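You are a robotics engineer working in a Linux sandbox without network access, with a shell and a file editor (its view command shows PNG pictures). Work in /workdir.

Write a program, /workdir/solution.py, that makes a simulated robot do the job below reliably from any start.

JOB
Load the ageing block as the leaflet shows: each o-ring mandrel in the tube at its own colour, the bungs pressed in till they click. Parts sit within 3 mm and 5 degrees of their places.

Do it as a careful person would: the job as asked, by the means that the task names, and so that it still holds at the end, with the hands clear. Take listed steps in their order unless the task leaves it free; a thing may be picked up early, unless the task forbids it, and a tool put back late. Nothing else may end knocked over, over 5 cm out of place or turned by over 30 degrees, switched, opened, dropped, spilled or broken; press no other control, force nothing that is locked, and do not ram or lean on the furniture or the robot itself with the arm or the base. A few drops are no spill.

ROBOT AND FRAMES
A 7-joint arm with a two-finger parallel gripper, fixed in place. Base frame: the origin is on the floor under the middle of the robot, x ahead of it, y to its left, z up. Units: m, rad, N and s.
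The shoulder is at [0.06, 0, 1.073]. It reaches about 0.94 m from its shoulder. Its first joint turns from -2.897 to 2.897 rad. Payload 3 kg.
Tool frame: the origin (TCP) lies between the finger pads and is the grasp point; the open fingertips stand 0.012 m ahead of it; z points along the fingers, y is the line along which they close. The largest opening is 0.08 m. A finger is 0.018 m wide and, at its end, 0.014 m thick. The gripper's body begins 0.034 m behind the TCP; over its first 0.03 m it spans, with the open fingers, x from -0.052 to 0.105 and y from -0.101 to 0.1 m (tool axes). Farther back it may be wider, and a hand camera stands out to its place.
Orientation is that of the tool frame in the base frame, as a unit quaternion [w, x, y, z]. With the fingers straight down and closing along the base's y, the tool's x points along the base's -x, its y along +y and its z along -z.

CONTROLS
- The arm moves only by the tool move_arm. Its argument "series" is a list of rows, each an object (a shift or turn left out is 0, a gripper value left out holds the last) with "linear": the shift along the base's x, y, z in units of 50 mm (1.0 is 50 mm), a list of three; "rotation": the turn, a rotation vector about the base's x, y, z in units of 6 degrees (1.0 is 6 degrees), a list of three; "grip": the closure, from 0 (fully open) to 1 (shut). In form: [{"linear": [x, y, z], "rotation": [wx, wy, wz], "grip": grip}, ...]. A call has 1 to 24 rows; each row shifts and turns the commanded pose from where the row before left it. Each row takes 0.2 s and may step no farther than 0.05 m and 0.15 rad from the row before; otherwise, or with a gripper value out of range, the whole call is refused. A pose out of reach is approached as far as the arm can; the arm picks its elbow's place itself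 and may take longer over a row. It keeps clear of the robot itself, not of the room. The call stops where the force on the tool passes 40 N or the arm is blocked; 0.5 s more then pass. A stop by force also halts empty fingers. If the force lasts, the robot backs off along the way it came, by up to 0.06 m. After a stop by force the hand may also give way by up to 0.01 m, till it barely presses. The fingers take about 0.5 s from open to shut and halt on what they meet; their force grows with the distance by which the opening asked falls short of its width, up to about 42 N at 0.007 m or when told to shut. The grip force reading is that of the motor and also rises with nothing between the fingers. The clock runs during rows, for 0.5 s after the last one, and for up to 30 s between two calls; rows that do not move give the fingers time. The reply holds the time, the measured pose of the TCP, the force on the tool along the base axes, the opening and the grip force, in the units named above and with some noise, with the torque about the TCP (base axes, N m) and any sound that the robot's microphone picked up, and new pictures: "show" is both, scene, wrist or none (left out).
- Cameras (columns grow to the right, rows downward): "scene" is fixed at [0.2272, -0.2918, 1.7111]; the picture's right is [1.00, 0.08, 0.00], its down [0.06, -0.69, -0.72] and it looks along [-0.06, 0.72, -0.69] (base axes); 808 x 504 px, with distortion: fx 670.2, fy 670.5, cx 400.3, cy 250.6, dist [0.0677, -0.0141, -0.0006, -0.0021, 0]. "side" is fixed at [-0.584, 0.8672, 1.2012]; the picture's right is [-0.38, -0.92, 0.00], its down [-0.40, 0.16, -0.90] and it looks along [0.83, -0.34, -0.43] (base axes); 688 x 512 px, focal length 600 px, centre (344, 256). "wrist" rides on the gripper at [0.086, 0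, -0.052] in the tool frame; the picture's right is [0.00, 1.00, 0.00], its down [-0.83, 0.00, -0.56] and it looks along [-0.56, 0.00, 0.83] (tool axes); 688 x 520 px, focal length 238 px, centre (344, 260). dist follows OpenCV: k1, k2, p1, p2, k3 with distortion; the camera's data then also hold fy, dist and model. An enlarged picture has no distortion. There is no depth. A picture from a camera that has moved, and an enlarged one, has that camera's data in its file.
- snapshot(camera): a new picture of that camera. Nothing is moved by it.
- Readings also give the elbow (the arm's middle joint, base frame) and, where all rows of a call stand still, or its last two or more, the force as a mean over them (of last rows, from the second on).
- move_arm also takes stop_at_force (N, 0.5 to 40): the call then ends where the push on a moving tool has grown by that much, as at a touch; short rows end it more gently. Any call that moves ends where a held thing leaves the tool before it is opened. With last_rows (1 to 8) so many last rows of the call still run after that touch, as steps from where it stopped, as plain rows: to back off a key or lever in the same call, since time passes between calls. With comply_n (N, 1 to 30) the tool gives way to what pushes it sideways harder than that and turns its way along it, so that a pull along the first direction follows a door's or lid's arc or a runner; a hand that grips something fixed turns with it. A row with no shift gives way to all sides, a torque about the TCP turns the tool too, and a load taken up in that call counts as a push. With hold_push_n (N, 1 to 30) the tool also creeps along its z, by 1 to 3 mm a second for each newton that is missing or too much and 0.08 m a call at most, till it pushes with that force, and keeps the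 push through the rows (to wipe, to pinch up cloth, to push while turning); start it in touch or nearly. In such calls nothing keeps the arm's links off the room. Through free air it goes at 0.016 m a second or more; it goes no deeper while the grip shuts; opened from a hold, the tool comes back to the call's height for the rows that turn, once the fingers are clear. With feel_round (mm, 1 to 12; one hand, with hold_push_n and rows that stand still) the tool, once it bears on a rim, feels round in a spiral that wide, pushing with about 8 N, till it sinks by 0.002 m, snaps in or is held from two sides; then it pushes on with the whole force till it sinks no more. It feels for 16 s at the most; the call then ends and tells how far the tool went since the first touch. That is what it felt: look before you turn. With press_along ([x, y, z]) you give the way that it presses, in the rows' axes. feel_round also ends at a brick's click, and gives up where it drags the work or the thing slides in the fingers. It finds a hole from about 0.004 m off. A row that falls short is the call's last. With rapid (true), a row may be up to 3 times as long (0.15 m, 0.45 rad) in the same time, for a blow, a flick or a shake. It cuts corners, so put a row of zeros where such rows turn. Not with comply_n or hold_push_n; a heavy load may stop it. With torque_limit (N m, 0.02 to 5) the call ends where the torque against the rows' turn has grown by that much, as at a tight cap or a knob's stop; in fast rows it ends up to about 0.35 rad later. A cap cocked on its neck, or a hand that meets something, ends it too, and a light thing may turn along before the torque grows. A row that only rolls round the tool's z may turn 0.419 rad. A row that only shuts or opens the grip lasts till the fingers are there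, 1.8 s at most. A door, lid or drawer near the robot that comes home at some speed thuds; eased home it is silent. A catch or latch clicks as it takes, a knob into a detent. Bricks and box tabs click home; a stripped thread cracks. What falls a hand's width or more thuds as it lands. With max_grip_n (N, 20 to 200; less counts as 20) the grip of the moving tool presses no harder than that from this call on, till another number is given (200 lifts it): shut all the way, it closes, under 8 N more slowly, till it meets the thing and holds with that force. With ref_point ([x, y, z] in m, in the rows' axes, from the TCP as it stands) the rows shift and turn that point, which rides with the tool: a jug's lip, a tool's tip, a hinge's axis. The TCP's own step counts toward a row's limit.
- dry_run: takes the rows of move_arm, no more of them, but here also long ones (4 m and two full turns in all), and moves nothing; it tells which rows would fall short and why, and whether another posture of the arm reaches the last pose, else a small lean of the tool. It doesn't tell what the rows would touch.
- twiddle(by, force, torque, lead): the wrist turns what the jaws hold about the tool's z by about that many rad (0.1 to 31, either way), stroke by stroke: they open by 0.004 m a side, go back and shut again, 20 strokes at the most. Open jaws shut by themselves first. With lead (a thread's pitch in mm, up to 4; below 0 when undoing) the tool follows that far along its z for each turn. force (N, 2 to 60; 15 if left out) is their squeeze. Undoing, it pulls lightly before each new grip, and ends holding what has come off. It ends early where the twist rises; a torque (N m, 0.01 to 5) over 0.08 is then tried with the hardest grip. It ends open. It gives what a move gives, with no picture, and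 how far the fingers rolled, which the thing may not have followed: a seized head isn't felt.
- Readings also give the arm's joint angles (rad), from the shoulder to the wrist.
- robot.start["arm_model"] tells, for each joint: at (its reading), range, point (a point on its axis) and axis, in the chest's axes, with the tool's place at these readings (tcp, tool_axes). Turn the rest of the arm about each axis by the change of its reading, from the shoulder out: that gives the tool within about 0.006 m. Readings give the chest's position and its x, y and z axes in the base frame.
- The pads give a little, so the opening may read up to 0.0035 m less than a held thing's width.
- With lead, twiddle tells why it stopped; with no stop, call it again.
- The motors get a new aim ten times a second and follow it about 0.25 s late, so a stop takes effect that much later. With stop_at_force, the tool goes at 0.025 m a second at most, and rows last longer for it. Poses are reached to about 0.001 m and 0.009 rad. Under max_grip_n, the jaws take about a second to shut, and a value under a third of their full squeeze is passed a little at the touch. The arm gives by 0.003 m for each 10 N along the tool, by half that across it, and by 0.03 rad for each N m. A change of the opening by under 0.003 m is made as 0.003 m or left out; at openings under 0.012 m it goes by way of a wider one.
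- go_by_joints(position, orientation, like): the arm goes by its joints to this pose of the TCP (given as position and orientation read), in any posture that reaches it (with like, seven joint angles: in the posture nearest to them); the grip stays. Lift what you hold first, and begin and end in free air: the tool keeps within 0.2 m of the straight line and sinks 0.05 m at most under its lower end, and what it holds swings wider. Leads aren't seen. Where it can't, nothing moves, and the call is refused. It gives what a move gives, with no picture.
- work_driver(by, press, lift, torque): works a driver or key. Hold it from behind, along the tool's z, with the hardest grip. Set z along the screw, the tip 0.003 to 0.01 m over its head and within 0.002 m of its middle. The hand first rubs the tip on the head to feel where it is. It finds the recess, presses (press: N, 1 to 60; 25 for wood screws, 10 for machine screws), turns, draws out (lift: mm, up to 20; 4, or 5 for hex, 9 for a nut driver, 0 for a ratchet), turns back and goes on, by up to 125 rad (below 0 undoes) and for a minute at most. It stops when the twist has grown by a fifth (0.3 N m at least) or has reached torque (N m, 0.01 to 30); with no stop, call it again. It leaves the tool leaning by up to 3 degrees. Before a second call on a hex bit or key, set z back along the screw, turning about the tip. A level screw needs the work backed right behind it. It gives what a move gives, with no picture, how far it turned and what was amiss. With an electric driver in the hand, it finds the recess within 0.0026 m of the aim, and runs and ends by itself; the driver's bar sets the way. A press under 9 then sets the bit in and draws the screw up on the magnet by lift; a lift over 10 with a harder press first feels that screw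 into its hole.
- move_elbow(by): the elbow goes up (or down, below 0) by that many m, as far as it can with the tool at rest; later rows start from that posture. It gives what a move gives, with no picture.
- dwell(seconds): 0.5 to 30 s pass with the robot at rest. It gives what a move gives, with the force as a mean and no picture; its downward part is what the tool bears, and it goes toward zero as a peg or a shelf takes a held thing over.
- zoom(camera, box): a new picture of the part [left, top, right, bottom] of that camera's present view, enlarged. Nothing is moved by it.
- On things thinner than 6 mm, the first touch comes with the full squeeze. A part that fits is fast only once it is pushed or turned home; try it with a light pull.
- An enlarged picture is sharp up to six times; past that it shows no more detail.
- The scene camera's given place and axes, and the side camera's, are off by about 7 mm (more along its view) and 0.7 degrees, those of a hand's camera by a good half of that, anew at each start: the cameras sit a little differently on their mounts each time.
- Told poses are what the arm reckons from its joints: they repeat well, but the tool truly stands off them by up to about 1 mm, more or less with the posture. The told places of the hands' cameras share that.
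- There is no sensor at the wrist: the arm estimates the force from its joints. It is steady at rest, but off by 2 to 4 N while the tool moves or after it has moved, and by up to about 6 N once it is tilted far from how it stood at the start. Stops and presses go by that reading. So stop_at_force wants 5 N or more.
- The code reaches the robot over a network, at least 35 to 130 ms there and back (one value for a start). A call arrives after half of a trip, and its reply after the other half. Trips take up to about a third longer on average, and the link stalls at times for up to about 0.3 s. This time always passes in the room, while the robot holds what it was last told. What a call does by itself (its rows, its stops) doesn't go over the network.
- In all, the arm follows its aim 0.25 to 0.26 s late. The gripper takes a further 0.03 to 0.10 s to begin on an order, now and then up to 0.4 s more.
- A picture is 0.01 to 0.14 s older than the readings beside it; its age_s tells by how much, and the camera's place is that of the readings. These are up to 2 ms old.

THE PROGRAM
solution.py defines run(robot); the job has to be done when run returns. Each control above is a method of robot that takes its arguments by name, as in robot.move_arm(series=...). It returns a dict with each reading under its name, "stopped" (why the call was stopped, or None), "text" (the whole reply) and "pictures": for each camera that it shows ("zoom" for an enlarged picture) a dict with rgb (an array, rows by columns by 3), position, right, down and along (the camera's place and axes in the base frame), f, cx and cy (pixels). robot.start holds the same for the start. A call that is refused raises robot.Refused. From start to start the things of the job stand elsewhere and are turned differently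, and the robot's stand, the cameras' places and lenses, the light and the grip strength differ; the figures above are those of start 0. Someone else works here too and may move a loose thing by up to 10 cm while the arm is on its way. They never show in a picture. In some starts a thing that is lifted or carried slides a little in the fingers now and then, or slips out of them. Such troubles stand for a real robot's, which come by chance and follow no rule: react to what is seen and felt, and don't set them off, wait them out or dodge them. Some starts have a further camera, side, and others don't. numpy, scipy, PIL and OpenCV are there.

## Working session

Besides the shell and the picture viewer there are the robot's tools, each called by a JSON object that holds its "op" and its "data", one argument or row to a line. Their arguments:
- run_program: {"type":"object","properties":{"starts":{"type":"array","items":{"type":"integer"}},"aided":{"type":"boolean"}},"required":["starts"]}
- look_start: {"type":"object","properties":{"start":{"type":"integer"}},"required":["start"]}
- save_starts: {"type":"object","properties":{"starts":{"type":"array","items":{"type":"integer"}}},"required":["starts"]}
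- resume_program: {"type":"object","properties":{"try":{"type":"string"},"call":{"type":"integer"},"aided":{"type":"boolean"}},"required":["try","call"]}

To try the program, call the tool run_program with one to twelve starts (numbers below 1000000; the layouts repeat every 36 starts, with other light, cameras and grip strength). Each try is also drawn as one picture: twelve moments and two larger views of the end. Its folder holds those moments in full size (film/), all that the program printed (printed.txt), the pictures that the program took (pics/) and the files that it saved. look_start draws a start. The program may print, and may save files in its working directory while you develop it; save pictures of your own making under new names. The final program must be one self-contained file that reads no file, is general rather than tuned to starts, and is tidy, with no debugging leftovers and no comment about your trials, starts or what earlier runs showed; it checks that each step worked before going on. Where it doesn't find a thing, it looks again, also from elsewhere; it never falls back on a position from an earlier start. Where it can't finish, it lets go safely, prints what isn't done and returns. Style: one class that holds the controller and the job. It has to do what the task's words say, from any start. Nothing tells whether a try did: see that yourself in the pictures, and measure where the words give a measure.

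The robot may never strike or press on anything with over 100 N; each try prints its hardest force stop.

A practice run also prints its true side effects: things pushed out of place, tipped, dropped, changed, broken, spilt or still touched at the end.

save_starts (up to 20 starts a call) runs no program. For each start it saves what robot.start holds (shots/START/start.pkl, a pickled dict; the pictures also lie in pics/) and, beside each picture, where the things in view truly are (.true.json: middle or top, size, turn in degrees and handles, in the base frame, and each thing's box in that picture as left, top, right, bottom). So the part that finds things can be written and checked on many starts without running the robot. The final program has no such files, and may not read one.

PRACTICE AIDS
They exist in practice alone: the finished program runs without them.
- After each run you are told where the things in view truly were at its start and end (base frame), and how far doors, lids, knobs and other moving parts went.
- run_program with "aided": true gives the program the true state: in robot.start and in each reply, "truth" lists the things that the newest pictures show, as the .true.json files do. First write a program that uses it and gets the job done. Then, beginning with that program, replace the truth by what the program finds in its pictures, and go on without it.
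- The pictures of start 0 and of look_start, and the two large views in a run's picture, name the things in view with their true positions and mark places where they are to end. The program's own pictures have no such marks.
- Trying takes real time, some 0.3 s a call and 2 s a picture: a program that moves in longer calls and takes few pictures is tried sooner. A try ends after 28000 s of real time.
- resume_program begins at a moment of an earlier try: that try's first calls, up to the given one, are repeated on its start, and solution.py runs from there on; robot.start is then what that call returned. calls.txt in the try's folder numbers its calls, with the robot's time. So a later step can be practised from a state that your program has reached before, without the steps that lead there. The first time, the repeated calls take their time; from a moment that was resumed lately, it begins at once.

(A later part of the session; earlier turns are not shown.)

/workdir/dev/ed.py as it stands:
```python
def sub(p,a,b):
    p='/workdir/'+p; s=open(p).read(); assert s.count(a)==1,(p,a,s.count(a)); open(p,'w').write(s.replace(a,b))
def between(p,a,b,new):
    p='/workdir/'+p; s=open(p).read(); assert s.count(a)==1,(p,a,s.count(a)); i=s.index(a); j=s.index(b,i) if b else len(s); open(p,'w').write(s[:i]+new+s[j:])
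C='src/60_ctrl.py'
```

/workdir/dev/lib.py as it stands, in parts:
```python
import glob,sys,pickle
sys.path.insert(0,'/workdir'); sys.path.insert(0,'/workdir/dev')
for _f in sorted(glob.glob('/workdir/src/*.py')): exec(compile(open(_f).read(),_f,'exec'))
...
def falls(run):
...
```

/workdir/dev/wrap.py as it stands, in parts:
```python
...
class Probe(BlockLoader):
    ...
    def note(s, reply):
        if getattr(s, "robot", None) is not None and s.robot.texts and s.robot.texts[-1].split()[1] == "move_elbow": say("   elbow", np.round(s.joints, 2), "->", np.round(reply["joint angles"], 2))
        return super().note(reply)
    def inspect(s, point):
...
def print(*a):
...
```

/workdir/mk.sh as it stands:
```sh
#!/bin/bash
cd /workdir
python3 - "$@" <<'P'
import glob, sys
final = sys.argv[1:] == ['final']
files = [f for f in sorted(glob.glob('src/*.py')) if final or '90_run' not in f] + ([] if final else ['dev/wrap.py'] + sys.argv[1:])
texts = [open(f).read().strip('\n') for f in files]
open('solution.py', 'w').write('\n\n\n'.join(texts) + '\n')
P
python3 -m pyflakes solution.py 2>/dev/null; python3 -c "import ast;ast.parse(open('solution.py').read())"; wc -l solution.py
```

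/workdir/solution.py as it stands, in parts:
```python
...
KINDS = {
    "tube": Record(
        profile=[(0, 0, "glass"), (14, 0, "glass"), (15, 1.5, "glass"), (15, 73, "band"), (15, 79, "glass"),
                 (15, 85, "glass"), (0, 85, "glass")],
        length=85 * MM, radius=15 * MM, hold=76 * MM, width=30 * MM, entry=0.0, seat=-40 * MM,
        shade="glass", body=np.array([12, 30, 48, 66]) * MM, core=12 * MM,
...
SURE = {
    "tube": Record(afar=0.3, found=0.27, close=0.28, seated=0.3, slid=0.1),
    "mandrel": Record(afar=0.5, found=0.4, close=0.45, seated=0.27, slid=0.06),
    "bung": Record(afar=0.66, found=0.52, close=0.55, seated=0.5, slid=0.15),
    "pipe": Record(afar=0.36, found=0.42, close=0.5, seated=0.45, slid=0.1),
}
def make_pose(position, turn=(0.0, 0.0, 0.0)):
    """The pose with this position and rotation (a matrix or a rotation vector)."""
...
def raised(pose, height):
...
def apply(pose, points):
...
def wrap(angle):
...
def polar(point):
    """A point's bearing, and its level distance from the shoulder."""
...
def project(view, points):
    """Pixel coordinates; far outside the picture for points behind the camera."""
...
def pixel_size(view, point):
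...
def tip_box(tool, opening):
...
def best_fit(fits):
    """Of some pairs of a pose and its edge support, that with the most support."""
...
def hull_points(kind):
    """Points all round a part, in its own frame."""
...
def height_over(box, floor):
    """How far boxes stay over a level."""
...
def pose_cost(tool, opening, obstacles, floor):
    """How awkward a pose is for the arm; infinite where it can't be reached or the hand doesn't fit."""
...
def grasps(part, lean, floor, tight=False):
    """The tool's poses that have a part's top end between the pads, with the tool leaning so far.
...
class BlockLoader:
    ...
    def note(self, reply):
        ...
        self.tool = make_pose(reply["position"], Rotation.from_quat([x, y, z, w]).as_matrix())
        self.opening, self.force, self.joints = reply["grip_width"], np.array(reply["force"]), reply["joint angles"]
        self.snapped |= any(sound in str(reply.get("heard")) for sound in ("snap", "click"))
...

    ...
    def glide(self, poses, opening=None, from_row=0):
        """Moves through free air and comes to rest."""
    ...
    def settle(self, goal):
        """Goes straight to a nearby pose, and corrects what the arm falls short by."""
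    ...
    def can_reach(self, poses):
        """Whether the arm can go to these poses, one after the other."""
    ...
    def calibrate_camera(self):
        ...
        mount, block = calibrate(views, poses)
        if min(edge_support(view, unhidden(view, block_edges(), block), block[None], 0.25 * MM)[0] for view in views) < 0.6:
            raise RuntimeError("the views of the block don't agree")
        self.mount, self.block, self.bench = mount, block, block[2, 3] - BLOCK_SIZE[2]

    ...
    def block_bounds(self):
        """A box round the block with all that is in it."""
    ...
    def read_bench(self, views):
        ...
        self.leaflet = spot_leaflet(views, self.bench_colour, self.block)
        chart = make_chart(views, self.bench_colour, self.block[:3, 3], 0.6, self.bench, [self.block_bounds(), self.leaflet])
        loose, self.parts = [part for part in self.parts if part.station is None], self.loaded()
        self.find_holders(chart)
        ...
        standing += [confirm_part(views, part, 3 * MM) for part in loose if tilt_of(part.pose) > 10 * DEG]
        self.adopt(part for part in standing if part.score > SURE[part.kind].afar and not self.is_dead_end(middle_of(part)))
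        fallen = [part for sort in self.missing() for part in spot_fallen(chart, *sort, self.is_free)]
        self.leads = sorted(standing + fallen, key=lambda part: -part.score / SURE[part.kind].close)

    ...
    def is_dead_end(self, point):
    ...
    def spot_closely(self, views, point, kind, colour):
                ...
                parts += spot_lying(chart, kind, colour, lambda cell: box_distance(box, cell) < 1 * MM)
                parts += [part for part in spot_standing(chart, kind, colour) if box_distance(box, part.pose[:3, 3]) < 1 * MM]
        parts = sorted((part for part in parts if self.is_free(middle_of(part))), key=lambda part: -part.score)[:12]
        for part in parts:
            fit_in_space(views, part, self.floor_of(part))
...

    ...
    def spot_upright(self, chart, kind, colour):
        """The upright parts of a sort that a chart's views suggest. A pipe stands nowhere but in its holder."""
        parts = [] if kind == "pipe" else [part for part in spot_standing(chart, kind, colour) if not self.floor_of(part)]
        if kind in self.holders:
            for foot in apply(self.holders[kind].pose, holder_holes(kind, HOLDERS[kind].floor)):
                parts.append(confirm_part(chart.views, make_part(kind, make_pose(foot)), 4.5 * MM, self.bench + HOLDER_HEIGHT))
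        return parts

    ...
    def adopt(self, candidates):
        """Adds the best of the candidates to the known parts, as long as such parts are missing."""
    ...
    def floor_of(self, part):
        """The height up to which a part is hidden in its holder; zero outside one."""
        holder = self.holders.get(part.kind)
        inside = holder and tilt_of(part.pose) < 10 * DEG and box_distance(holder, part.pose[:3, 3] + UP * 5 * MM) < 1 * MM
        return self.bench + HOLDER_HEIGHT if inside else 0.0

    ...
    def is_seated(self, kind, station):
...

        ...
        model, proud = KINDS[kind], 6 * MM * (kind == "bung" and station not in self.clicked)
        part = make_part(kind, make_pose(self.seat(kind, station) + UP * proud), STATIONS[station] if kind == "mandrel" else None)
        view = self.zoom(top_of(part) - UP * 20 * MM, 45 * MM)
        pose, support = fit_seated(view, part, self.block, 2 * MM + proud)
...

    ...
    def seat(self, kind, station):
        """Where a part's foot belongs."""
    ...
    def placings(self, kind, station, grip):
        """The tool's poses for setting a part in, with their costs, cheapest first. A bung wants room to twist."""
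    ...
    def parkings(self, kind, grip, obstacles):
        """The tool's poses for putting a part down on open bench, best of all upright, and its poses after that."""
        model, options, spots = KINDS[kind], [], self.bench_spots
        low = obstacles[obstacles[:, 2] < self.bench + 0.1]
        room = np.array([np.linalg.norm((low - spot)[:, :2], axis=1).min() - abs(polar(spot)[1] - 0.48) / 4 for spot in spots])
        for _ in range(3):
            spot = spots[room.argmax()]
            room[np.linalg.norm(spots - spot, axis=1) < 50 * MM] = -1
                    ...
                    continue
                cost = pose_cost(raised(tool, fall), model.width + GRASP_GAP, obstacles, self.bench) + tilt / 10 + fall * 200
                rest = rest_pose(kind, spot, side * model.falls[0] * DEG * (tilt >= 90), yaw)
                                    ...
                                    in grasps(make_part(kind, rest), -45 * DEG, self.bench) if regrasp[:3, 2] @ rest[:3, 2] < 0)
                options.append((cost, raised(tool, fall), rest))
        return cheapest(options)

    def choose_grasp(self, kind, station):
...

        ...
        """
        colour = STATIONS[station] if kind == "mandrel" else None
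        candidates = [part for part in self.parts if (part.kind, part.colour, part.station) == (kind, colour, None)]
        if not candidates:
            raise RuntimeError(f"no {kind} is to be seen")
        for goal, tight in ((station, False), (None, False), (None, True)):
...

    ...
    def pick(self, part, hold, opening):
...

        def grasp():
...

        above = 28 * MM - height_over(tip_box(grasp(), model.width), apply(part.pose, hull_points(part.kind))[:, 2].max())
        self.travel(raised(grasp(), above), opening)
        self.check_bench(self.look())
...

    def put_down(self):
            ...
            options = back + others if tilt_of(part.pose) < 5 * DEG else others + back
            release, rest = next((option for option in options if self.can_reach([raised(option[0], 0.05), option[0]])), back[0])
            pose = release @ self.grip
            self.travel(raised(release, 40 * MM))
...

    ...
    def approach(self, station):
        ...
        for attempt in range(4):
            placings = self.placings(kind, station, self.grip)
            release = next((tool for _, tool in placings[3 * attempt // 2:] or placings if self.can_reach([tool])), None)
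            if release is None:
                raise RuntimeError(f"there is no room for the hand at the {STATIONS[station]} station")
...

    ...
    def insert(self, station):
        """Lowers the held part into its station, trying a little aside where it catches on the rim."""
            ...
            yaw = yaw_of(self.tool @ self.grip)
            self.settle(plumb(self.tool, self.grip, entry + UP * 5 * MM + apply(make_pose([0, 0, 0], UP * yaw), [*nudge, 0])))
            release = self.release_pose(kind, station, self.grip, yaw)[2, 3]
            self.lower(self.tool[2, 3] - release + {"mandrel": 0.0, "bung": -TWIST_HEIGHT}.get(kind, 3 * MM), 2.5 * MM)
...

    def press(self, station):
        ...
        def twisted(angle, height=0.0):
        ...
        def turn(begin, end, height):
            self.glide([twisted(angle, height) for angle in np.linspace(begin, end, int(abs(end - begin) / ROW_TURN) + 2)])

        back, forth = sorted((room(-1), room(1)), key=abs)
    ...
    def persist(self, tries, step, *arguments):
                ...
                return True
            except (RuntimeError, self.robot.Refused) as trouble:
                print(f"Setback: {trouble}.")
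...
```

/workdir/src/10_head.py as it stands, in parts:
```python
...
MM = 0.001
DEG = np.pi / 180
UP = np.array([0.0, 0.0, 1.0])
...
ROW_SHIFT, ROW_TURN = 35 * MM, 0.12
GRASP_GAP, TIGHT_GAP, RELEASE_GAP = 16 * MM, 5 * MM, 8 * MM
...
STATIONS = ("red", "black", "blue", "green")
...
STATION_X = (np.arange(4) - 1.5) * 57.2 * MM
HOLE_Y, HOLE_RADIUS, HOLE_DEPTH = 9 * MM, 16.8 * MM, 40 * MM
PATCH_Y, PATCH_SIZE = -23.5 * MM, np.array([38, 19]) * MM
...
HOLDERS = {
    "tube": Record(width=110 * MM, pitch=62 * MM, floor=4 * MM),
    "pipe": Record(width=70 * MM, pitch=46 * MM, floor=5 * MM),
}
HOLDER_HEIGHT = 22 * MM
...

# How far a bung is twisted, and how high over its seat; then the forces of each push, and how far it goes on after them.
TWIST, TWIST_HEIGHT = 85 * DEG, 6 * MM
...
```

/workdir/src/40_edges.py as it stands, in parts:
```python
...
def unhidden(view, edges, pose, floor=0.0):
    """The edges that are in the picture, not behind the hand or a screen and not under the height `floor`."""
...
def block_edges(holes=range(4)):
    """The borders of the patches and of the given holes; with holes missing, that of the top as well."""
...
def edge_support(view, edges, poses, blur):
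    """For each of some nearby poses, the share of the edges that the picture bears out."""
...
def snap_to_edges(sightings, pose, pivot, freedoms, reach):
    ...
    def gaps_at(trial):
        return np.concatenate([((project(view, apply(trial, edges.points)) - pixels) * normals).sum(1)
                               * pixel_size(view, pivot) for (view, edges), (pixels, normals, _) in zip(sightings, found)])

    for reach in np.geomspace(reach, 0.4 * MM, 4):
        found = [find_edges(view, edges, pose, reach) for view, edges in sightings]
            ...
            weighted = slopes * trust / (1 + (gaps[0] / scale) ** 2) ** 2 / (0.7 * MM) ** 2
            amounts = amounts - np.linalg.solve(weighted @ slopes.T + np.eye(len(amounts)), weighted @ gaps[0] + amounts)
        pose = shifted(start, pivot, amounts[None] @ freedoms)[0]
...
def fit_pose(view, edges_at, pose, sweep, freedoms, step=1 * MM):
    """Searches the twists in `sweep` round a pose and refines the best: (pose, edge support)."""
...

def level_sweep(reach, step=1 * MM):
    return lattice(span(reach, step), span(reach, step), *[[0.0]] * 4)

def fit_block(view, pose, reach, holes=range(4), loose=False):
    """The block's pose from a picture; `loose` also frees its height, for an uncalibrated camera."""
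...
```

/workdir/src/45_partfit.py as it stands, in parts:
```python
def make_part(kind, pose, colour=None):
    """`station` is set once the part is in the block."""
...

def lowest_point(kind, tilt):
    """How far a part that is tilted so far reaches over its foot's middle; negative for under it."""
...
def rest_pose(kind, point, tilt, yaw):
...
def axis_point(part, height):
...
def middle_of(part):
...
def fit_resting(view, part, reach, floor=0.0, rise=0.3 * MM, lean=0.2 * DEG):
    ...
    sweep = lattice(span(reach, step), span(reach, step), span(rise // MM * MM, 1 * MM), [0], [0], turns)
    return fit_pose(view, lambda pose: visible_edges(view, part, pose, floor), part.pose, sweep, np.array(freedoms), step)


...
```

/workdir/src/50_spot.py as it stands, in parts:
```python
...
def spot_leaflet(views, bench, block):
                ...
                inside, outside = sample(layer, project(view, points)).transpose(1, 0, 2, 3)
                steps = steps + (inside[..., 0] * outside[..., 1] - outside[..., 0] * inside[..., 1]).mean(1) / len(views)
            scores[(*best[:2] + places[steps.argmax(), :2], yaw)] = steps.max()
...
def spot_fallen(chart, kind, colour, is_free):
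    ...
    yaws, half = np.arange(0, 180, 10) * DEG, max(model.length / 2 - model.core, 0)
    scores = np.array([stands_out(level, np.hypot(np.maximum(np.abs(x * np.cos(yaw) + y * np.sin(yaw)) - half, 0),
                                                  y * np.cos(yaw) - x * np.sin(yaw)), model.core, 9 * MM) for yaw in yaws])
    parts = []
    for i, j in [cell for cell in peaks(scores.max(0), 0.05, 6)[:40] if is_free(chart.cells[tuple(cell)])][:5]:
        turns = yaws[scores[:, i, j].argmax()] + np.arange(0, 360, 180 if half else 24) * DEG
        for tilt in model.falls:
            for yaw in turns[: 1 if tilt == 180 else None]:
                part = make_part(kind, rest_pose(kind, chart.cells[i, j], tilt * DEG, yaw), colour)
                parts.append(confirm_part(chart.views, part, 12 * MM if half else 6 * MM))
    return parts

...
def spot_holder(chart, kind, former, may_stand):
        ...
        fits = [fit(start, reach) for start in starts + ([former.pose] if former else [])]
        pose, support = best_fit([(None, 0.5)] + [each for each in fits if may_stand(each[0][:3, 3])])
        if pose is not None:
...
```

```bash
cd /workdir; cat > /tmp/e.py <<'E'
import sys; sys.path.insert(0,'/workdir/dev')
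from ed import *
H='src/10_head.py'; E_='src/40_edges.py'; P='src/45_partfit.py'; S='src/50_spot.py'
sub(H,"# How far a bung is twisted, and how high over its seat; then the forces of each push, and how far it goes on after them.",
 "# How far a bung is twisted, and how high over its seat; then each push's forces, and how far it goes on after them.")
sub(H,"HOLE_Y, HOLE_RADIUS, HOLE_DEPTH = 9 * MM, 16.8 * MM, 40 * MM","HOLE_Y, HOLE_RADIUS = 9 * MM, 16.8 * MM")
between(E_,"def level_sweep(","def fit_block(","")
sub(E_,'''        return np.concatenate([((project(view, apply(trial, edges.points)) - pixels) * normals).sum(1)
                               * pixel_size(view, pivot) for (view, edges), (pixels, normals, _) in zip(sightings, found)])
''','''        return np.concatenate([
            ((project(view, apply(trial, edges.points)) - pixels) * normals).sum(1) * pixel_size(view, pivot)
            for (view, edges), (pixels, normals, _) in zip(sightings, found)])
''')
sub(E_,"amounts = amounts - np.linalg.solve(weighted","amounts -= np.linalg.solve(weighted")
sub(P,'''    return fit_pose(view, lambda pose: visible_edges(view, part, pose, floor), part.pose, sweep, np.array(freedoms), step)
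''','''    edges_at = functools.partial(visible_edges, view, part, floor=floor)
    return fit_pose(view, edges_at, part.pose, sweep, np.array(freedoms), step)
''')
sub(S,"steps = steps + (inside[..., 0] * outside[..., 1] - outside[..., 0] * inside[..., 1]).mean(1) / len(views)","steps = steps + (inside[..., 0] * outside[..., 1] - outside[..., 0] * inside[..., 1]).mean(1)")
sub(S,'''    scores = np.array([stands_out(level, np.hypot(np.maximum(np.abs(x * np.cos(yaw) + y * np.sin(yaw)) - half, 0),
                                                  y * np.cos(yaw) - x * np.sin(yaw)), model.core, 9 * MM) for yaw in yaws])
''','''    distances = [np.hypot(np.maximum(np.abs(x * np.cos(yaw) + y * np.sin(yaw)) - half, 0),
                          y * np.cos(yaw) - x * np.sin(yaw)) for yaw in yaws]
    scores = np.array([stands_out(level, distance, model.core, 9 * MM) for distance in distances])
''')
sub(C,'''        if min(edge_support(view, unhidden(view, block_edges(), block), block[None], 0.25 * MM)[0] for view in views) < 0.6:
''','''        supports = [edge_support(view, unhidden(view, block_edges(), block), block[None], 0.25 * MM) for view in views]
        if np.min(supports) < 0.6:
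''')
sub(C,'''        chart = make_chart(views, self.bench_colour, self.block[:3, 3], 0.6, self.bench, [self.block_bounds(), self.leaflet])
''','''        screens = [self.block_bounds(), self.leaflet]
        chart = make_chart(views, self.bench_colour, self.block[:3, 3], 0.6, self.bench, screens)
''')
sub(C,'''        self.adopt(part for part in standing if part.score > SURE[part.kind].afar and not self.is_dead_end(middle_of(part)))
''','''        self.adopt(part for part in standing
                   if part.score > SURE[part.kind].afar and not self.is_dead_end(middle_of(part)))
''')
sub(C,'''                parts += [part for part in spot_standing(chart, kind, colour) if box_distance(box, part.pose[:3, 3]) < 1 * MM]
''','''                parts += [part for part in spot_standing(chart, kind, colour)
                          if box_distance(box, part.pose[:3, 3]) < 1 * MM]
''')
sub(C,'''        parts = [] if kind == "pipe" else [part for part in spot_standing(chart, kind, colour) if not self.floor_of(part)]
        if kind in self.holders:
            for foot in apply(self.holders[kind].pose, holder_holes(kind, HOLDERS[kind].floor)):
                parts.append(confirm_part(chart.views, make_part(kind, make_pose(foot)), 4.5 * MM, self.bench + HOLDER_HEIGHT))
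''','''        parts = []
        if kind != "pipe":
            parts += [part for part in spot_standing(chart, kind, colour) if not self.floor_of(part)]
        if kind in self.holders:
            feet = apply(self.holders[kind].pose, holder_holes(kind, HOLDERS[kind].floor))
            parts += [confirm_part(chart.views, make_part(kind, make_pose(foot)), 4.5 * MM, self.bench + HOLDER_HEIGHT)
                      for foot in feet]
''')
sub(C,'''        inside = holder and tilt_of(part.pose) < 10 * DEG and box_distance(holder, part.pose[:3, 3] + UP * 5 * MM) < 1 * MM
''','''        inside = holder and tilt_of(part.pose) < 10 * DEG and box_distance(holder, axis_point(part, 5 * MM)) < 1 * MM
''')
sub(C,'''        part = make_part(kind, make_pose(self.seat(kind, station) + UP * proud), STATIONS[station] if kind == "mandrel" else None)
''','''        part = make_part(kind, make_pose(self.seat(kind, station) + UP * proud), colour_for(kind, station))
''')
sub(C,'''        colour = STATIONS[station] if kind == "mandrel" else None
        candidates = [part for part in self.parts if (part.kind, part.colour, part.station) == (kind, colour, None)]
''','''        candidates = [part for part in self.parts
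                      if (part.kind, part.colour, part.station) == (kind, colour_for(kind, station), None)]
''')
sub(P,'''def lowest_point(''','''def colour_for(kind, station):
    """The colour of the part that belongs in a station; only mandrels have one."""
    return STATIONS[station] if kind == "mandrel" else None


def lowest_point(''')
sub(C,'''        room = np.array([np.linalg.norm((low - spot)[:, :2], axis=1).min() - abs(polar(spot)[1] - 0.48) / 4 for spot in spots])
''','''        room = np.array([np.linalg.norm((low - spot)[:, :2], axis=1).min() - abs(polar(spot)[1] - 0.48) / 4
                         for spot in spots])
''')
between(C,"                cost = pose_cost(raised(tool, fall), model.width","                options.append((cost, raised","""                cost = pose_cost(raised(tool, fall), opening, obstacles, self.bench) + tilt / 10 + fall * 200
                rest = rest_pose(kind, spot, side * model.falls[0] * DEG * (tilt >= 90), yaw)
                if tilt >= 90 and cost < np.inf:
                    cost += 5 + min(pose_cost(regrasp, opening, obstacles, self.bench)
                                    for regrasp in grasps(make_part(kind, rest), -45 * DEG, self.bench)
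                                    if regrasp[:3, 2] @ rest[:3, 2] < 0)
""")
sub(C,"        model, options, spots = KINDS[kind], [], self.bench_spots\n        low = obstacles","        model, options, spots = KINDS[kind], [], self.bench_spots\n        opening, low = model.width + GRASP_GAP, obstacles")
sub(C,'''        above = 28 * MM - height_over(tip_box(grasp(), model.width), apply(part.pose, hull_points(part.kind))[:, 2].max())
''','''        top = apply(part.pose, hull_points(part.kind))[:, 2].max()
        above = 28 * MM - height_over(tip_box(grasp(), model.width), top)
''')
sub(C,'''            release, rest = next((option for option in options if self.can_reach([raised(option[0], 0.05), option[0]])), back[0])
''','''            reached = (option for option in options if self.can_reach([raised(option[0], 0.05), option[0]]))
            release, rest = next(reached, back[0])
''')
sub(C,'''            placings = self.placings(kind, station, self.grip)
            release = next((tool for _, tool in placings[3 * attempt // 2:] or placings if self.can_reach([tool])), None)
''','''            tools = [tool for _, tool in self.placings(kind, station, self.grip)]
            release = next((tool for tool in tools[3 * attempt // 2:] or tools if self.can_reach([tool])), None)
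''')
sub(C,'''            self.settle(plumb(self.tool, self.grip, entry + UP * 5 * MM + apply(make_pose([0, 0, 0], UP * yaw), [*nudge, 0])))
''','''            self.settle(plumb(self.tool, self.grip, apply(make_pose(entry, UP * yaw), [*nudge, 5 * MM])))
''')
sub(C,'''            self.glide([twisted(angle, height) for angle in np.linspace(begin, end, int(abs(end - begin) / ROW_TURN) + 2)])
''','''            angles = np.linspace(begin, end, int(abs(end - begin) / ROW_TURN) + 2)
            self.glide([twisted(angle, height) for angle in angles])
''')
sub(C,"except (RuntimeError, self.robot.Refused) as trouble:","except (RuntimeError, ValueError, self.robot.Refused) as trouble:")
E
python3 /tmp/e.py; cat > dev/lint.py <<'E'
import ast,re,builtins,symtable
s=open('/workdir/solution.py').read(); t=ast.parse(s)
top=symtable.symtable(s,'s','exec'); known={x.get_name() for x in top.get_symbols() if x.is_assigned() or x.is_imported() or x.is_namespace()}|set(dir(builtins))
def walk(tb):
    for x in tb.get_symbols():
        if x.is_global() and x.is_referenced() and x.get_name() not in known: print('undefined',tb.get_name(),x.get_name())
    for c in tb.get_children(): walk(c)
walk(top)
for f in ast.walk(t):
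    if isinstance(f,ast.FunctionDef):
        loads={n.id for n in ast.walk(f) if isinstance(n,ast.Name) and isinstance(n.ctx,ast.Load)}
        st={n.id for n in ast.walk(f) if isinstance(n,ast.Name) and isinstance(n.ctx,ast.Store)}|{a.arg for a in f.args.args}
        if st-loads-{'_'}: print('unused in',f.name,st-loads-{'_'})
names=[n.name for n in ast.walk(t) if isinstance(n,ast.FunctionDef)]
for n in t.body:
    if isinstance(n,ast.Assign): names+=[x.id for tg in n.targets for x in ast.walk(tg) if isinstance(x,ast.Name)]
print('once:',[n for n in names if len(re.findall(r'\b'+n+r'\b',s))<2])
meths={n.name for c in t.body if isinstance(c,ast.ClassDef) for n in c.body if isinstance(n,ast.FunctionDef)}
attrs={n.attr for n in ast.walk(t) if isinstance(n,ast.Attribute) and isinstance(n.value,ast.Name) and n.value.id=='self' and isinstance(n.ctx,ast.Store)}
used={n.attr for n in ast.walk(t) if isinstance(n,ast.Attribute) and isinstance(n.value,ast.Name) and n.value.id=='self' and isinstance(n.ctx,ast.Load)}
print('self undefined',used-attrs-meths,'self unused',attrs-used)
print('long',[i+1 for i,l in enumerate(s.split('\n')) if len(l)>120], 'blank3',len(re.findall(r'\n{4,}',s)))
E
./mk.sh final; python3 dev/lint.py
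```

```text
1874 solution.py
unused in spot_holder {'support'}
unused in free_hand {'attempt'}
once: ['__init__']
self undefined set() self unused {'force'}
long [] blank3 0
```

```bash
cd /workdir; cat > /tmp/e.py <<'E'
import sys; sys.path.insert(0,'/workdir/dev')
from ed import *
sub('src/50_spot.py',"pose, support = best_fit([(None, 0.5)]","pose, _ = best_fit([(None, 0.5)]")
sub(C,'self.opening, self.force, self.joints = reply["grip_width"], np.array(reply["force"]), reply["joint angles"]','self.opening, self.joints = reply["grip_width"], reply["joint angles"]')
sub('dev/wrap.py','        return super().note(reply)','        s.force = np.array(reply["force"])\n        return super().note(reply)')
E
python3 /tmp/e.py; ./mk.sh final; python3 dev/lint.py; ./mk.sh
```

```text
1874 solution.py
unused in free_hand {'attempt'}
once: ['__init__']
self undefined set() self unused set()
long [] blank3 0
2005 solution.py
```

{"op": "run_program", "data": {
  "starts": [114,115,116,117,118,119,120,121,122,123],
  "aided": true
}}

```text
start 114: the program ran to its end; ended at 625 s after 429 calls; force stops 0; side effects: none; picture: runs/035_start114/film.png
truly, at the start (base frame, m): ageing block middle [0.581, 0.424, 0.757], turned 148.0 degrees; ageing tube middle [0.264, 0.487, 0.772], turned -85.0 degrees; ageing tube middle [0.215, 0.43, 0.772], turned 13.0 degrees; ageing tube middle [0.285, 0.711, 0.772], turned 167.0 degrees; ageing tube middle [0.373, 0.648, 0.776], turned 63.0 degrees; o-ring mandrel middle [0.696, 0.248, 0.762], turned 74.0 degrees; o-ring mandrel middle [0.65, 0.207, 0.762], turned 106.0 degrees; o-ring mandrel middle [0.646, 0.104, 0.762], turned 54.0 degrees; o-ring mandrel middle [0.631, 0.013, 0.762], turned -101.0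 degrees; vent pipe middle [0.51, 0.19, 0.766], turned 61.0 degrees; vent pipe middle [0.55, 0.167, 0.766], turned 61.0 degrees; vent pipe middle [0.533, 0.23, 0.766], turned 61.0 degrees; vent pipe middle [0.573, 0.207, 0.766], turned 61.0 degrees; bored bung middle [0.318, 0.382, 0.742], turned -28.0 degrees; bored bung middle [0.436, 0.54, 0.742], turned -175.0 degrees; bored bung middle [0.427, 0.351, 0.742], turned -144.0 degrees
truly, at the end (base frame, m): ageing block middle [0.581, 0.424, 0.757], turned 148.0 degrees; ageing tube middle [0.552, 0.432, 0.787], turned -23.0 degrees; ageing tube middle [0.648, 0.371, 0.787], turned 11.0 degrees; ageing tube middle [0.6, 0.401, 0.787], turned -172.0 degrees; ageing tube middle [0.504, 0.462, 0.787], turned 119.0 degrees; o-ring mandrel middle [0.648, 0.372, 0.781], turned 80.0 degrees; o-ring mandrel middle [0.6, 0.4, 0.781], turned -150.0 degrees; o-ring mandrel middle [0.552, 0.431, 0.781], turned -140.0 degrees; o-ring mandrel middle [0.503, 0.463, 0.781], turned 46.0 degrees; vent pipe middle [0.552, 0.431, 0.856], turned 95.0 degrees; vent pipe middle [0.647, 0.371, 0.856], turned 84.0 degrees; vent pipe middle [0.503, 0.461, 0.856], turned 81.0 degrees; vent pipe middle [0.599, 0.401, 0.856], turned 94.0 degrees; bored bung middle [0.6, 0.401, 0.83], turned 8.0 degrees; bored bung middle [0.504, 0.462, 0.83], turned 120.0 degrees; bored bung middle [0.648, 0.371, 0.83], turned -79.0 degrees

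loaded 16 clicked 4 calls 429 real 951

start 115: the program ran to its end; ended at 716 s after 471 calls; force stops 0; side effects: none; picture: runs/035_start115/film.png
truly, at the start (base frame, m): ageing block middle [0.22, 0.656, 0.757], turned -35.0 degrees; ageing tube middle [-0.111, 0.676, 0.776], turned 57.0 degrees; ageing tube middle [0.083, 0.636, 0.772], turned -141.0 degrees; ageing tube middle [0.013, 0.8, 0.772], turned -176.0 degrees; ageing tube middle [0.082, 0.76, 0.772], turned 91.0 degrees; o-ring mandrel middle [0.338, 0.523, 0.762], turned 89.0 degrees; o-ring mandrel middle [0.261, 0.346, 0.762], turned -27.0 degrees; o-ring mandrel middle [0.344, 0.36, 0.762], turned 130.0 degrees; o-ring mandrel middle [0.244, 0.284, 0.762], turned -74.0 degrees; vent pipe middle [0.374, 0.46, 0.766], turned 26.0 degrees; vent pipe middle [0.395, 0.418, 0.766], turned 26.0 degrees; vent pipe middle [0.416, 0.48, 0.766], turned 26.0 degrees; vent pipe middle [0.436, 0.439, 0.766], turned 26.0 degrees; bored bung middle [0.045, 0.557, 0.742], turned 81.0 degrees; bored bung middle [0.12, 0.527, 0.742], turned -110.0 degrees; bored bung middle [0.24, 0.484, 0.742], turned 175.0 degrees
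truly, at the end (base frame, m): ageing block middle [0.22, 0.656, 0.757], turned -35.0 degrees; ageing tube middle [0.202, 0.68, 0.787], turned 95.0 degrees; ageing tube middle [0.155, 0.712, 0.787], turned 95.0 degrees; ageing tube middle [0.295, 0.615, 0.787], turned -133.0 degrees; ageing tube middle [0.249, 0.647, 0.787], turned -107.0 degrees; o-ring mandrel middle [0.155, 0.712, 0.781], turned 0.0 degrees; o-ring mandrel middle [0.203, 0.679, 0.781], turned 19.0 degrees; o-ring mandrel middle [0.249, 0.646, 0.781], turned 12.0 degrees; o-ring mandrel middle [0.297, 0.615, 0.781], turned -97.0 degrees; vent pipe middle [0.155, 0.712, 0.856], turned 25.0 degrees; vent pipe middle [0.201, 0.679, 0.856], turned 49.0 degrees; vent pipe middle [0.249, 0.646, 0.856], turned 25.0 degrees; vent pipe middle [0.296, 0.615, 0.856], turned 40.0 degrees; bored bung middle [0.296, 0.615, 0.83], turned 137.0 degrees; bored bung middle [0.249, 0.647, 0.83], turned 73.0 degrees; bored bung middle [0.155, 0.712, 0.83], turned 95.0 degrees
[265] Setback: a bung isn't where it was.
loaded 16 clicked 4 calls 471 real 1027

start 116: the program ran to its end; ended at 570 s after 407 calls; force stops 0; side effects: none; picture: runs/035_start116/film.png
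truly, at the start (base frame, m): ageing block middle [0.687, 0.324, 0.757], turned -119.0 degrees; ageing tube middle [0.517, 0.533, 0.772], turned -43.0 degrees; ageing tube middle [0.485, 0.605, 0.772], turned -101.0 degrees; ageing tube middle [0.573, 0.659, 0.772], turned -94.0 degrees; ageing tube middle [0.683, 0.505, 0.776], turned -3.0 degrees; o-ring mandrel middle [0.743, 0.069, 0.762], turned -94.0 degrees; o-ring mandrel middle [0.523, 0.07, 0.762], turned 132.0 degrees; o-ring mandrel middle [0.743, 0.01, 0.762], turned 11.0 degrees; o-ring mandrel middle [0.559, 0.019, 0.762], turned 108.0 degrees; vent pipe middle [0.572, 0.173, 0.766], turned 0.0 degrees; vent pipe middle [0.572, 0.127, 0.766], turned 0.0 degrees; vent pipe middle [0.618, 0.173, 0.766], turned 0.0 degrees; vent pipe middle [0.618, 0.127, 0.766], turned 0.0 degrees; bored bung middle [0.474, 0.42, 0.742], turned 80.0 degrees; bored bung middle [0.538, 0.449, 0.742], turned -19.0 degrees; bored bung middle [0.533, 0.287, 0.742], turned -72.0 degrees
truly, at the end (base frame, m): ageing block middle [0.687, 0.324, 0.757], turned -119.0 degrees; ageing tube middle [0.736, 0.394, 0.787], turned -64.0 degrees; ageing tube middle [0.709, 0.344, 0.787], turned -52.0 degrees; ageing tube middle [0.653, 0.245, 0.787], turned -75.0 degrees; ageing tube middle [0.681, 0.294, 0.787], turned 38.0 degrees; o-ring mandrel middle [0.737, 0.395, 0.781], turned -53.0 degrees; o-ring mandrel middle [0.71, 0.345, 0.781], turned -168.0 degrees; o-ring mandrel middle [0.681, 0.295, 0.781], turned 39.0 degrees; o-ring mandrel middle [0.653, 0.246, 0.781], turned 119.0 degrees; vent pipe middle [0.708, 0.345, 0.856], turned -28.0 degrees; vent pipe middle [0.736, 0.394, 0.856], turned -55.0 degrees; vent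 pipe middle [0.652, 0.245, 0.856], turned -25.0 degrees; vent pipe middle [0.68, 0.294, 0.856], turned -55.0 degrees; bored bung middle [0.681, 0.294, 0.83], turned 128.0 degrees; bored bung middle [0.709, 0.344, 0.83], turned 38.0 degrees; bored bung middle [0.653, 0.245, 0.83], turned 15.0 degrees

loaded 16 clicked 4 calls 407 real 908

start 117: the program ran to its end; ended at 575 s after 420 calls; force stops 0; side effects: none; picture: runs/035_start117/film.png
truly, at the start (base frame, m): ageing block middle [0.632, 0.249, 0.757], turned -118.0 degrees; ageing tube middle [0.458, 0.514, 0.772], turned -28.0 degrees; ageing tube middle [0.494, 0.346, 0.772], turned -132.0 degrees; ageing tube middle [0.645, 0.642, 0.772], turned -14.0 degrees; ageing tube middle [0.591, 0.432, 0.776], turned 6.0 degrees; o-ring mandrel middle [0.466, -0.03, 0.762], turned 66.0 degrees; o-ring mandrel middle [0.422, 0.066, 0.762], turned -81.0 degrees; o-ring mandrel middle [0.527, -0.056, 0.762], turned 127.0 degrees; o-ring mandrel middle [0.476, -0.119, 0.762], turned -165.0 degrees; vent pipe middle [0.592, 0.066, 0.766], turned -13.0 degrees; vent pipe middle [0.582, 0.022, 0.766], turned -13.0 degrees; vent pipe middle [0.637, 0.056, 0.766], turned -13.0 degrees; vent pipe middle [0.627, 0.011, 0.766], turned -13.0 degrees; bored bung middle [0.499, 0.26, 0.742], turned 150.0 degrees; bored bung middle [0.433, 0.32, 0.742], turned 170.0 degrees; bored bung middle [0.51, 0.094, 0.742], turned -1.0 degrees
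truly, at the end (base frame, m): ageing block middle [0.632, 0.249, 0.757], turned -118.0 degrees; ageing tube middle [0.626, 0.22, 0.787], turned -54.0 degrees; ageing tube middle [0.653, 0.27, 0.787], turned -8.0 degrees; ageing tube middle [0.601, 0.169, 0.787], turned -6.0 degrees; ageing tube middle [0.679, 0.32, 0.787], turned 116.0 degrees; o-ring mandrel middle [0.68, 0.32, 0.781], turned -157.0 degrees; o-ring mandrel middle [0.652, 0.27, 0.781], turned 51.0 degrees; o-ring mandrel middle [0.627, 0.22, 0.781], turned 156.0 degrees; o-ring mandrel middle [0.6, 0.169, 0.781], turned -116.0 degrees; vent pipe middle [0.679, 0.321, 0.856], turned -55.0 degrees; vent pipe middle [0.653, 0.27, 0.856], turned -25.0 degrees; vent pipe middle [0.601, 0.17, 0.856], turned -28.0 degrees; vent pipe middle [0.626, 0.22, 0.856], turned -55.0 degrees; bored bung middle [0.601, 0.169, 0.83], turned -96.0 degrees; bored bung middle [0.679, 0.32, 0.83], turned -64.0 degrees; bored bung middle [0.653, 0.27, 0.83], turned 172.0 degrees

loaded 16 clicked 4 calls 420 real 904

start 118: the program ran to its end; ended at 604 s after 415 calls; force stops 0; side effects: none; picture: runs/035_start118/film.png
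truly, at the start (base frame, m): ageing block middle [0.166, 0.63, 0.757], turned -25.0 degrees; ageing tube middle [-0.205, 0.72, 0.772], turned -78.0 degrees; ageing tube middle [-0.184, 0.616, 0.772], turned 54.0 degrees; ageing tube middle [0.009, 0.726, 0.772], turned 153.0 degrees; ageing tube middle [-0.043, 0.673, 0.776], turned 42.0 degrees; o-ring mandrel middle [0.331, 0.413, 0.762], turned 10.0 degrees; o-ring mandrel middle [0.202, 0.377, 0.762], turned -81.0 degrees; o-ring mandrel middle [0.321, 0.35, 0.762], turned 21.0 degrees; o-ring mandrel middle [0.308, 0.294, 0.762], turned 56.0 degrees; vent pipe middle [0.256, 0.494, 0.766], turned 22.0 degrees; vent pipe middle [0.273, 0.452, 0.766], turned 22.0 degrees; vent pipe middle [0.298, 0.512, 0.766], turned 22.0 degrees; vent pipe middle [0.316, 0.469, 0.766], turned 22.0 degrees; bored bung middle [0.001, 0.593, 0.742], turned -78.0 degrees; bored bung middle [0.027, 0.477, 0.742], turned -10.0 degrees; bored bung middle [0.085, 0.525, 0.742], turned 178.0 degrees
truly, at the end (base frame, m): ageing block middle [0.166, 0.63, 0.757], turned -25.0 degrees; ageing tube middle [0.248, 0.601, 0.787], turned -54.0 degrees; ageing tube middle [0.145, 0.651, 0.787], turned 71.0 degrees; ageing tube middle [0.196, 0.626, 0.787], turned -111.0 degrees; ageing tube middle [0.093, 0.675, 0.787], turned 104.0 degrees; o-ring mandrel middle [0.092, 0.675, 0.781], turned 104.0 degrees; o-ring mandrel middle [0.145, 0.651, 0.781], turned -25.0 degrees; o-ring mandrel middle [0.196, 0.626, 0.781], turned 107.0 degrees; o-ring mandrel middle [0.248, 0.602, 0.781], turned 82.0 degrees; vent pipe middle [0.093, 0.675, 0.856], turned 35.0 degrees; vent pipe middle [0.145, 0.651, 0.856], turned 38.0 degrees; vent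 pipe middle [0.196, 0.625, 0.856], turned 25.0 degrees; vent pipe middle [0.248, 0.601, 0.856], turned 31.0 degrees; bored bung middle [0.248, 0.601, 0.83], turned 36.0 degrees; bored bung middle [0.145, 0.651, 0.83], turned 71.0 degrees; bored bung middle [0.093, 0.675, 0.83], turned -76.0 degrees

loaded 16 clicked 4 calls 415 real 882

start 119: the program ran to its end; ended at 553 s after 399 calls; force stops 0; side effects: none; picture: runs/035_start119/film.png
truly, at the start (base frame, m): ageing block middle [0.731, 0.227, 0.757], turned -85.0 degrees; ageing tube middle [0.611, 0.597, 0.772], turned -107.0 degrees; ageing tube middle [0.476, 0.49, 0.772], turned 15.0 degrees; ageing tube middle [0.746, 0.548, 0.772], turned 100.0 degrees; ageing tube middle [0.535, 0.345, 0.772], turned 122.0 degrees; o-ring mandrel middle [0.75, 0.043, 0.762], turned 166.0 degrees; o-ring mandrel middle [0.559, -0.029, 0.762], turned -69.0 degrees; o-ring mandrel middle [0.654, -0.069, 0.762], turned 23.0 degrees; o-ring mandrel middle [0.487, -0.068, 0.762], turned 75.0 degrees; vent pipe middle [0.572, 0.073, 0.766], turned 0.0 degrees; vent pipe middle [0.572, 0.027, 0.766], turned 0.0 degrees; vent pipe middle [0.618, 0.073, 0.766], turned 0.0 degrees; vent pipe middle [0.618, 0.027, 0.766], turned 0.0 degrees; bored bung middle [0.527, 0.28, 0.742], turned -130.0 degrees; bored bung middle [0.589, 0.193, 0.742], turned -75.0 degrees; bored bung middle [0.498, 0.162, 0.742], turned -66.0 degrees
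truly, at the end (base frame, m): ageing block middle [0.732, 0.227, 0.757], turned -85.0 degrees; ageing tube middle [0.743, 0.199, 0.787], turned -22.0 degrees; ageing tube middle [0.732, 0.313, 0.787], turned 45.0 degrees; ageing tube middle [0.748, 0.142, 0.787], turned -173.0 degrees; ageing tube middle [0.738, 0.256, 0.787], turned -129.0 degrees; o-ring mandrel middle [0.733, 0.313, 0.781], turned -174.0 degrees; o-ring mandrel middle [0.738, 0.256, 0.781], turned 88.0 degrees; o-ring mandrel middle [0.742, 0.199, 0.781], turned 131.0 degrees; o-ring mandrel middle [0.749, 0.142, 0.781], turned -172.0 degrees; vent pipe middle [0.732, 0.314, 0.856], turned -25.0 degrees; vent pipe middle [0.737, 0.256, 0.856], turned 20.0 degrees; vent pipe middle [0.742, 0.199, 0.856], turned -32.0 degrees; vent pipe middle [0.749, 0.143, 0.856], turned 10.0 degrees; bored bung middle [0.743, 0.199, 0.83], turned -22.0 degrees; bored bung middle [0.732, 0.313, 0.83], turned -45.0 degrees; bored bung middle [0.738, 0.256, 0.83], turned 51.0 degrees

loaded 16 clicked 4 calls 399 real 827

start 120: the program ran to its end; ended at 567 s after 407 calls; force stops 0; side effects: none; picture: runs/035_start120/film.png
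truly, at the start (base frame, m): ageing block middle [0.31, 0.566, 0.757], turned -22.0 degrees; ageing tube middle [-0.06, 0.671, 0.772], turned 123.0 degrees; ageing tube middle [0.008, 0.528, 0.772], turned 161.0 degrees; ageing tube middle [0.19, 0.689, 0.772], turned 27.0 degrees; ageing tube middle [0.149, 0.653, 0.772], turned -109.0 degrees; o-ring mandrel middle [0.426, 0.273, 0.762], turned -80.0 degrees; o-ring mandrel middle [0.266, 0.291, 0.762], turned 50.0 degrees; o-ring mandrel middle [0.511, 0.418, 0.762], turned -37.0 degrees; o-ring mandrel middle [0.354, 0.233, 0.762], turned 114.0 degrees; vent pipe middle [0.357, 0.378, 0.766], turned 35.0 degrees; vent pipe middle [0.384, 0.34, 0.766], turned 35.0 degrees; vent pipe middle [0.395, 0.404, 0.766], turned 35.0 degrees; vent pipe middle [0.421, 0.367, 0.766], turned 35.0 degrees; bored bung middle [0.095, 0.46, 0.742], turned 39.0 degrees; bored bung middle [0.172, 0.491, 0.742], turned -173.0 degrees; bored bung middle [0.267, 0.435, 0.742], turned 168.0 degrees
truly, at the end (base frame, m): ageing block middle [0.31, 0.566, 0.757], turned -22.0 degrees; ageing tube middle [0.234, 0.606, 0.787], turned 118.0 degrees; ageing tube middle [0.339, 0.564, 0.787], turned -143.0 degrees; ageing tube middle [0.287, 0.585, 0.787], turned 127.0 degrees; ageing tube middle [0.392, 0.542, 0.787], turned -82.0 degrees; o-ring mandrel middle [0.234, 0.607, 0.781], turned -21.0 degrees; o-ring mandrel middle [0.287, 0.586, 0.781], turned 149.0 degrees; o-ring mandrel middle [0.34, 0.563, 0.781], turned -30.0 degrees; o-ring mandrel middle [0.392, 0.543, 0.781], turned 164.0 degrees; vent pipe middle [0.235, 0.606, 0.856], turned 25.0 degrees; vent pipe middle [0.286, 0.585, 0.856], turned 55.0 degrees; vent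 pipe middle [0.339, 0.563, 0.856], turned 15.0 degrees; vent pipe middle [0.392, 0.542, 0.856], turned 45.0 degrees; bored bung middle [0.339, 0.564, 0.83], turned 127.0 degrees; bored bung middle [0.287, 0.585, 0.83], turned -53.0 degrees; bored bung middle [0.392, 0.542, 0.83], turned -82.0 degrees

loaded 16 clicked 4 calls 407 real 839

start 121: the program ran to its end; ended at 629 s after 447 calls; force stops 0; side effects: none; picture: runs/035_start121/film.png
truly, at the start (base frame, m): ageing block middle [0.566, -0.311, 0.757], turned -146.0 degrees; ageing tube middle [0.727, 0.073, 0.772], turned 63.0 degrees; ageing tube middle [0.576, 0.034, 0.772], turned -74.0 degrees; ageing tube middle [0.617, 0.075, 0.772], turned 61.0 degrees; ageing tube middle [0.596, -0.112, 0.772], turned 47.0 degrees; o-ring mandrel middle [0.417, -0.507, 0.762], turned 115.0 degrees; o-ring mandrel middle [0.281, -0.291, 0.762], turned -38.0 degrees; o-ring mandrel middle [0.263, -0.373, 0.762], turned 33.0 degrees; o-ring mandrel middle [0.302, -0.439, 0.762], turned 156.0 degrees; vent pipe middle [0.366, -0.236, 0.766], turned -47.0 degrees; vent pipe middle [0.333, -0.268, 0.766], turned -47.0 degrees; vent pipe middle [0.398, -0.27, 0.766], turned -47.0 degrees; vent pipe middle [0.364, -0.301, 0.766], turned -47.0 degrees; bored bung middle [0.474, -0.097, 0.742], turned 109.0 degrees; bored bung middle [0.539, -0.174, 0.742], turned 8.0 degrees; bored bung middle [0.412, -0.172, 0.742], turned -175.0 degrees
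truly, at the end (base frame, m): ageing block middle [0.566, -0.311, 0.757], turned -146.0 degrees; ageing tube middle [0.548, -0.334, 0.787], turned 143.0 degrees; ageing tube middle [0.501, -0.366, 0.787], turned 19.0 degrees; ageing tube middle [0.595, -0.302, 0.787], turned 97.0 degrees; ageing tube middle [0.642, -0.27, 0.787], turned -172.0 degrees; o-ring mandrel middle [0.641, -0.271, 0.781], turned -61.0 degrees; o-ring mandrel middle [0.595, -0.302, 0.781], turned 26.0 degrees; o-ring mandrel middle [0.548, -0.333, 0.781], turned 176.0 degrees; o-ring mandrel middle [0.501, -0.367, 0.781], turned -84.0 degrees; vent pipe middle [0.642, -0.27, 0.856], turned -82.0 degrees; vent pipe middle [0.595, -0.302, 0.856], turned -51.0 degrees; vent pipe middle [0.548, -0.334, 0.856], turned -81.0 degrees; vent pipe middle [0.501, -0.366, 0.856], turned -59.0 degrees; bored bung middle [0.595, -0.302, 0.83], turned -173.0 degrees; bored bung middle [0.642, -0.27, 0.83], turned -172.0 degrees; bored bung middle [0.548, -0.334, 0.83], turned -37.0 degrees

loaded 16 clicked 4 calls 447 real 947

start 122: the program ran to its end; ended at 680 s after 465 calls; force stops 0; side effects: none; picture: runs/035_start122/film.png
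truly, at the start (base frame, m): ageing block middle [0.283, 0.643, 0.757], turned -43.0 degrees; ageing tube middle [-0.063, 0.659, 0.772], turned -180.0 degrees; ageing tube middle [0.073, 0.632, 0.776], turned 41.0 degrees; ageing tube middle [0.096, 0.846, 0.772], turned -72.0 degrees; ageing tube middle [0.121, 0.674, 0.776], turned 41.0 degrees; o-ring mandrel middle [0.372, 0.465, 0.762], turned 26.0 degrees; o-ring mandrel middle [0.461, 0.321, 0.762], turned -64.0 degrees; o-ring mandrel middle [0.48, 0.367, 0.762], turned -43.0 degrees; o-ring mandrel middle [0.293, 0.316, 0.762], turned 121.0 degrees; vent pipe middle [0.279, 0.401, 0.766], turned 46.0 degrees; vent pipe middle [0.312, 0.369, 0.766], turned 46.0 degrees; vent pipe middle [0.311, 0.434, 0.766], turned 46.0 degrees; vent pipe middle [0.344, 0.402, 0.766], turned 46.0 degrees; bored bung middle [0.136, 0.583, 0.742], turned -131.0 degrees; bored bung middle [0.195, 0.526, 0.742], turned -67.0 degrees; bored bung middle [0.207, 0.413, 0.742], turned 52.0 degrees
truly, at the end (base frame, m): ageing block middle [0.283, 0.643, 0.757], turned -43.0 degrees; ageing tube middle [0.227, 0.707, 0.787], turned -117.0 degrees; ageing tube middle [0.269, 0.668, 0.787], turned 107.0 degrees; ageing tube middle [0.352, 0.591, 0.787], turned -8.0 degrees; ageing tube middle [0.31, 0.63, 0.787], turned 107.0 degrees; o-ring mandrel middle [0.228, 0.706, 0.781], turned 150.0 degrees; o-ring mandrel middle [0.269, 0.669, 0.781], turned 80.0 degrees; o-ring mandrel middle [0.31, 0.629, 0.781], turned 42.0 degrees; o-ring mandrel middle [0.352, 0.59, 0.781], turned 129.0 degrees; vent pipe middle [0.227, 0.707, 0.856], turned 15.0 degrees; vent pipe middle [0.268, 0.668, 0.856], turned 45.0 degrees; vent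 pipe middle [0.31, 0.63, 0.856], turned 15.0 degrees; vent pipe middle [0.352, 0.591, 0.856], turned 55.0 degrees; bored bung middle [0.227, 0.707, 0.83], turned -27.0 degrees; bored bung middle [0.269, 0.668, 0.83], turned 17.0 degrees; bored bung middle [0.31, 0.63, 0.83], turned -163.0 degrees
[149] Setback: the mandrel slipped out of the fingers.
loaded 16 clicked 4 calls 465 real 960

start 123: the program ran to its end; ended at 548 s after 399 calls; force stops 0; side effects: none; picture: runs/035_start123/film.png
truly, at the start (base frame, m): ageing block middle [0.626, 0.322, 0.757], turned -107.0 degrees; ageing tube middle [0.365, 0.658, 0.772], turned -162.0 degrees; ageing tube middle [0.442, 0.498, 0.776], turned 5.0 degrees; ageing tube middle [0.442, 0.671, 0.772], turned 97.0 degrees; ageing tube middle [0.629, 0.55, 0.772], turned 89.0 degrees; o-ring mandrel middle [0.673, 0.07, 0.762], turned 16.0 degrees; o-ring mandrel middle [0.411, 0.178, 0.762], turned -149.0 degrees; o-ring mandrel middle [0.6, 0.018, 0.762], turned 156.0 degrees; o-ring mandrel middle [0.482, 0.008, 0.762], turned 7.0 degrees; vent pipe middle [0.503, 0.142, 0.766], turned -11.0 degrees; vent pipe middle [0.494, 0.097, 0.766], turned -11.0 degrees; vent pipe middle [0.548, 0.133, 0.766], turned -11.0 degrees; vent pipe middle [0.539, 0.088, 0.766], turned -11.0 degrees; bored bung middle [0.391, 0.424, 0.742], turned -99.0 degrees; bored bung middle [0.459, 0.384, 0.742], turned 105.0 degrees; bored bung middle [0.412, 0.325, 0.742], turned -13.0 degrees
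truly, at the end (base frame, m): ageing block middle [0.626, 0.322, 0.757], turned -107.0 degrees; ageing tube middle [0.643, 0.346, 0.787], turned -119.0 degrees; ageing tube middle [0.659, 0.401, 0.787], turned 38.0 degrees; ageing tube middle [0.626, 0.292, 0.787], turned 92.0 degrees; ageing tube middle [0.609, 0.237, 0.787], turned 124.0 degrees; o-ring mandrel middle [0.659, 0.401, 0.781], turned 103.0 degrees; o-ring mandrel middle [0.643, 0.345, 0.781], turned -92.0 degrees; o-ring mandrel middle [0.626, 0.293, 0.781], turned 163.0 degrees; o-ring mandrel middle [0.609, 0.236, 0.781], turned 53.0 degrees; vent pipe middle [0.658, 0.401, 0.856], turned -43.0 degrees; vent pipe middle [0.643, 0.346, 0.856], turned -20.0 degrees; vent pipe middle [0.625, 0.292, 0.856], turned -44.0 degrees; vent pipe middle [0.609, 0.238, 0.856], turned -19.0 degrees; bored bung middle [0.659, 0.401, 0.83], turned -52.0 degrees; bored bung middle [0.626, 0.292, 0.83], turned -178.0 degrees; bored bung middle [0.643, 0.346, 0.83], turned 61.0 degrees

loaded 16 clicked 4 calls 399 real 836
```

```bash
cd /workdir; ls runs/035_start122 runs/035_start122/film | head -40; ls runs/035_start122/pics | tail -4; f=$(ls runs/035_start122/pics/*true.json 2>/dev/null | tail -1); [ -n "$f" ] && head -c 900 $f
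```

```text
runs/035_start122:
calls.txt
detail.txt
film
film.png
log.pkl
pics
printed.txt
solution.py
texts.txt

runs/035_start122/film:
00_0s.png
01_27s.png
02_58s.png
03_98s.png
04_127s.png
05_163s.png
06_205s.png
07_264s.png
08_335s.png
09_465s.png
10_575s.png
11_680s.png
505_zoom.json
505_zoom.png
511_zoom.json
511_zoom.png
```

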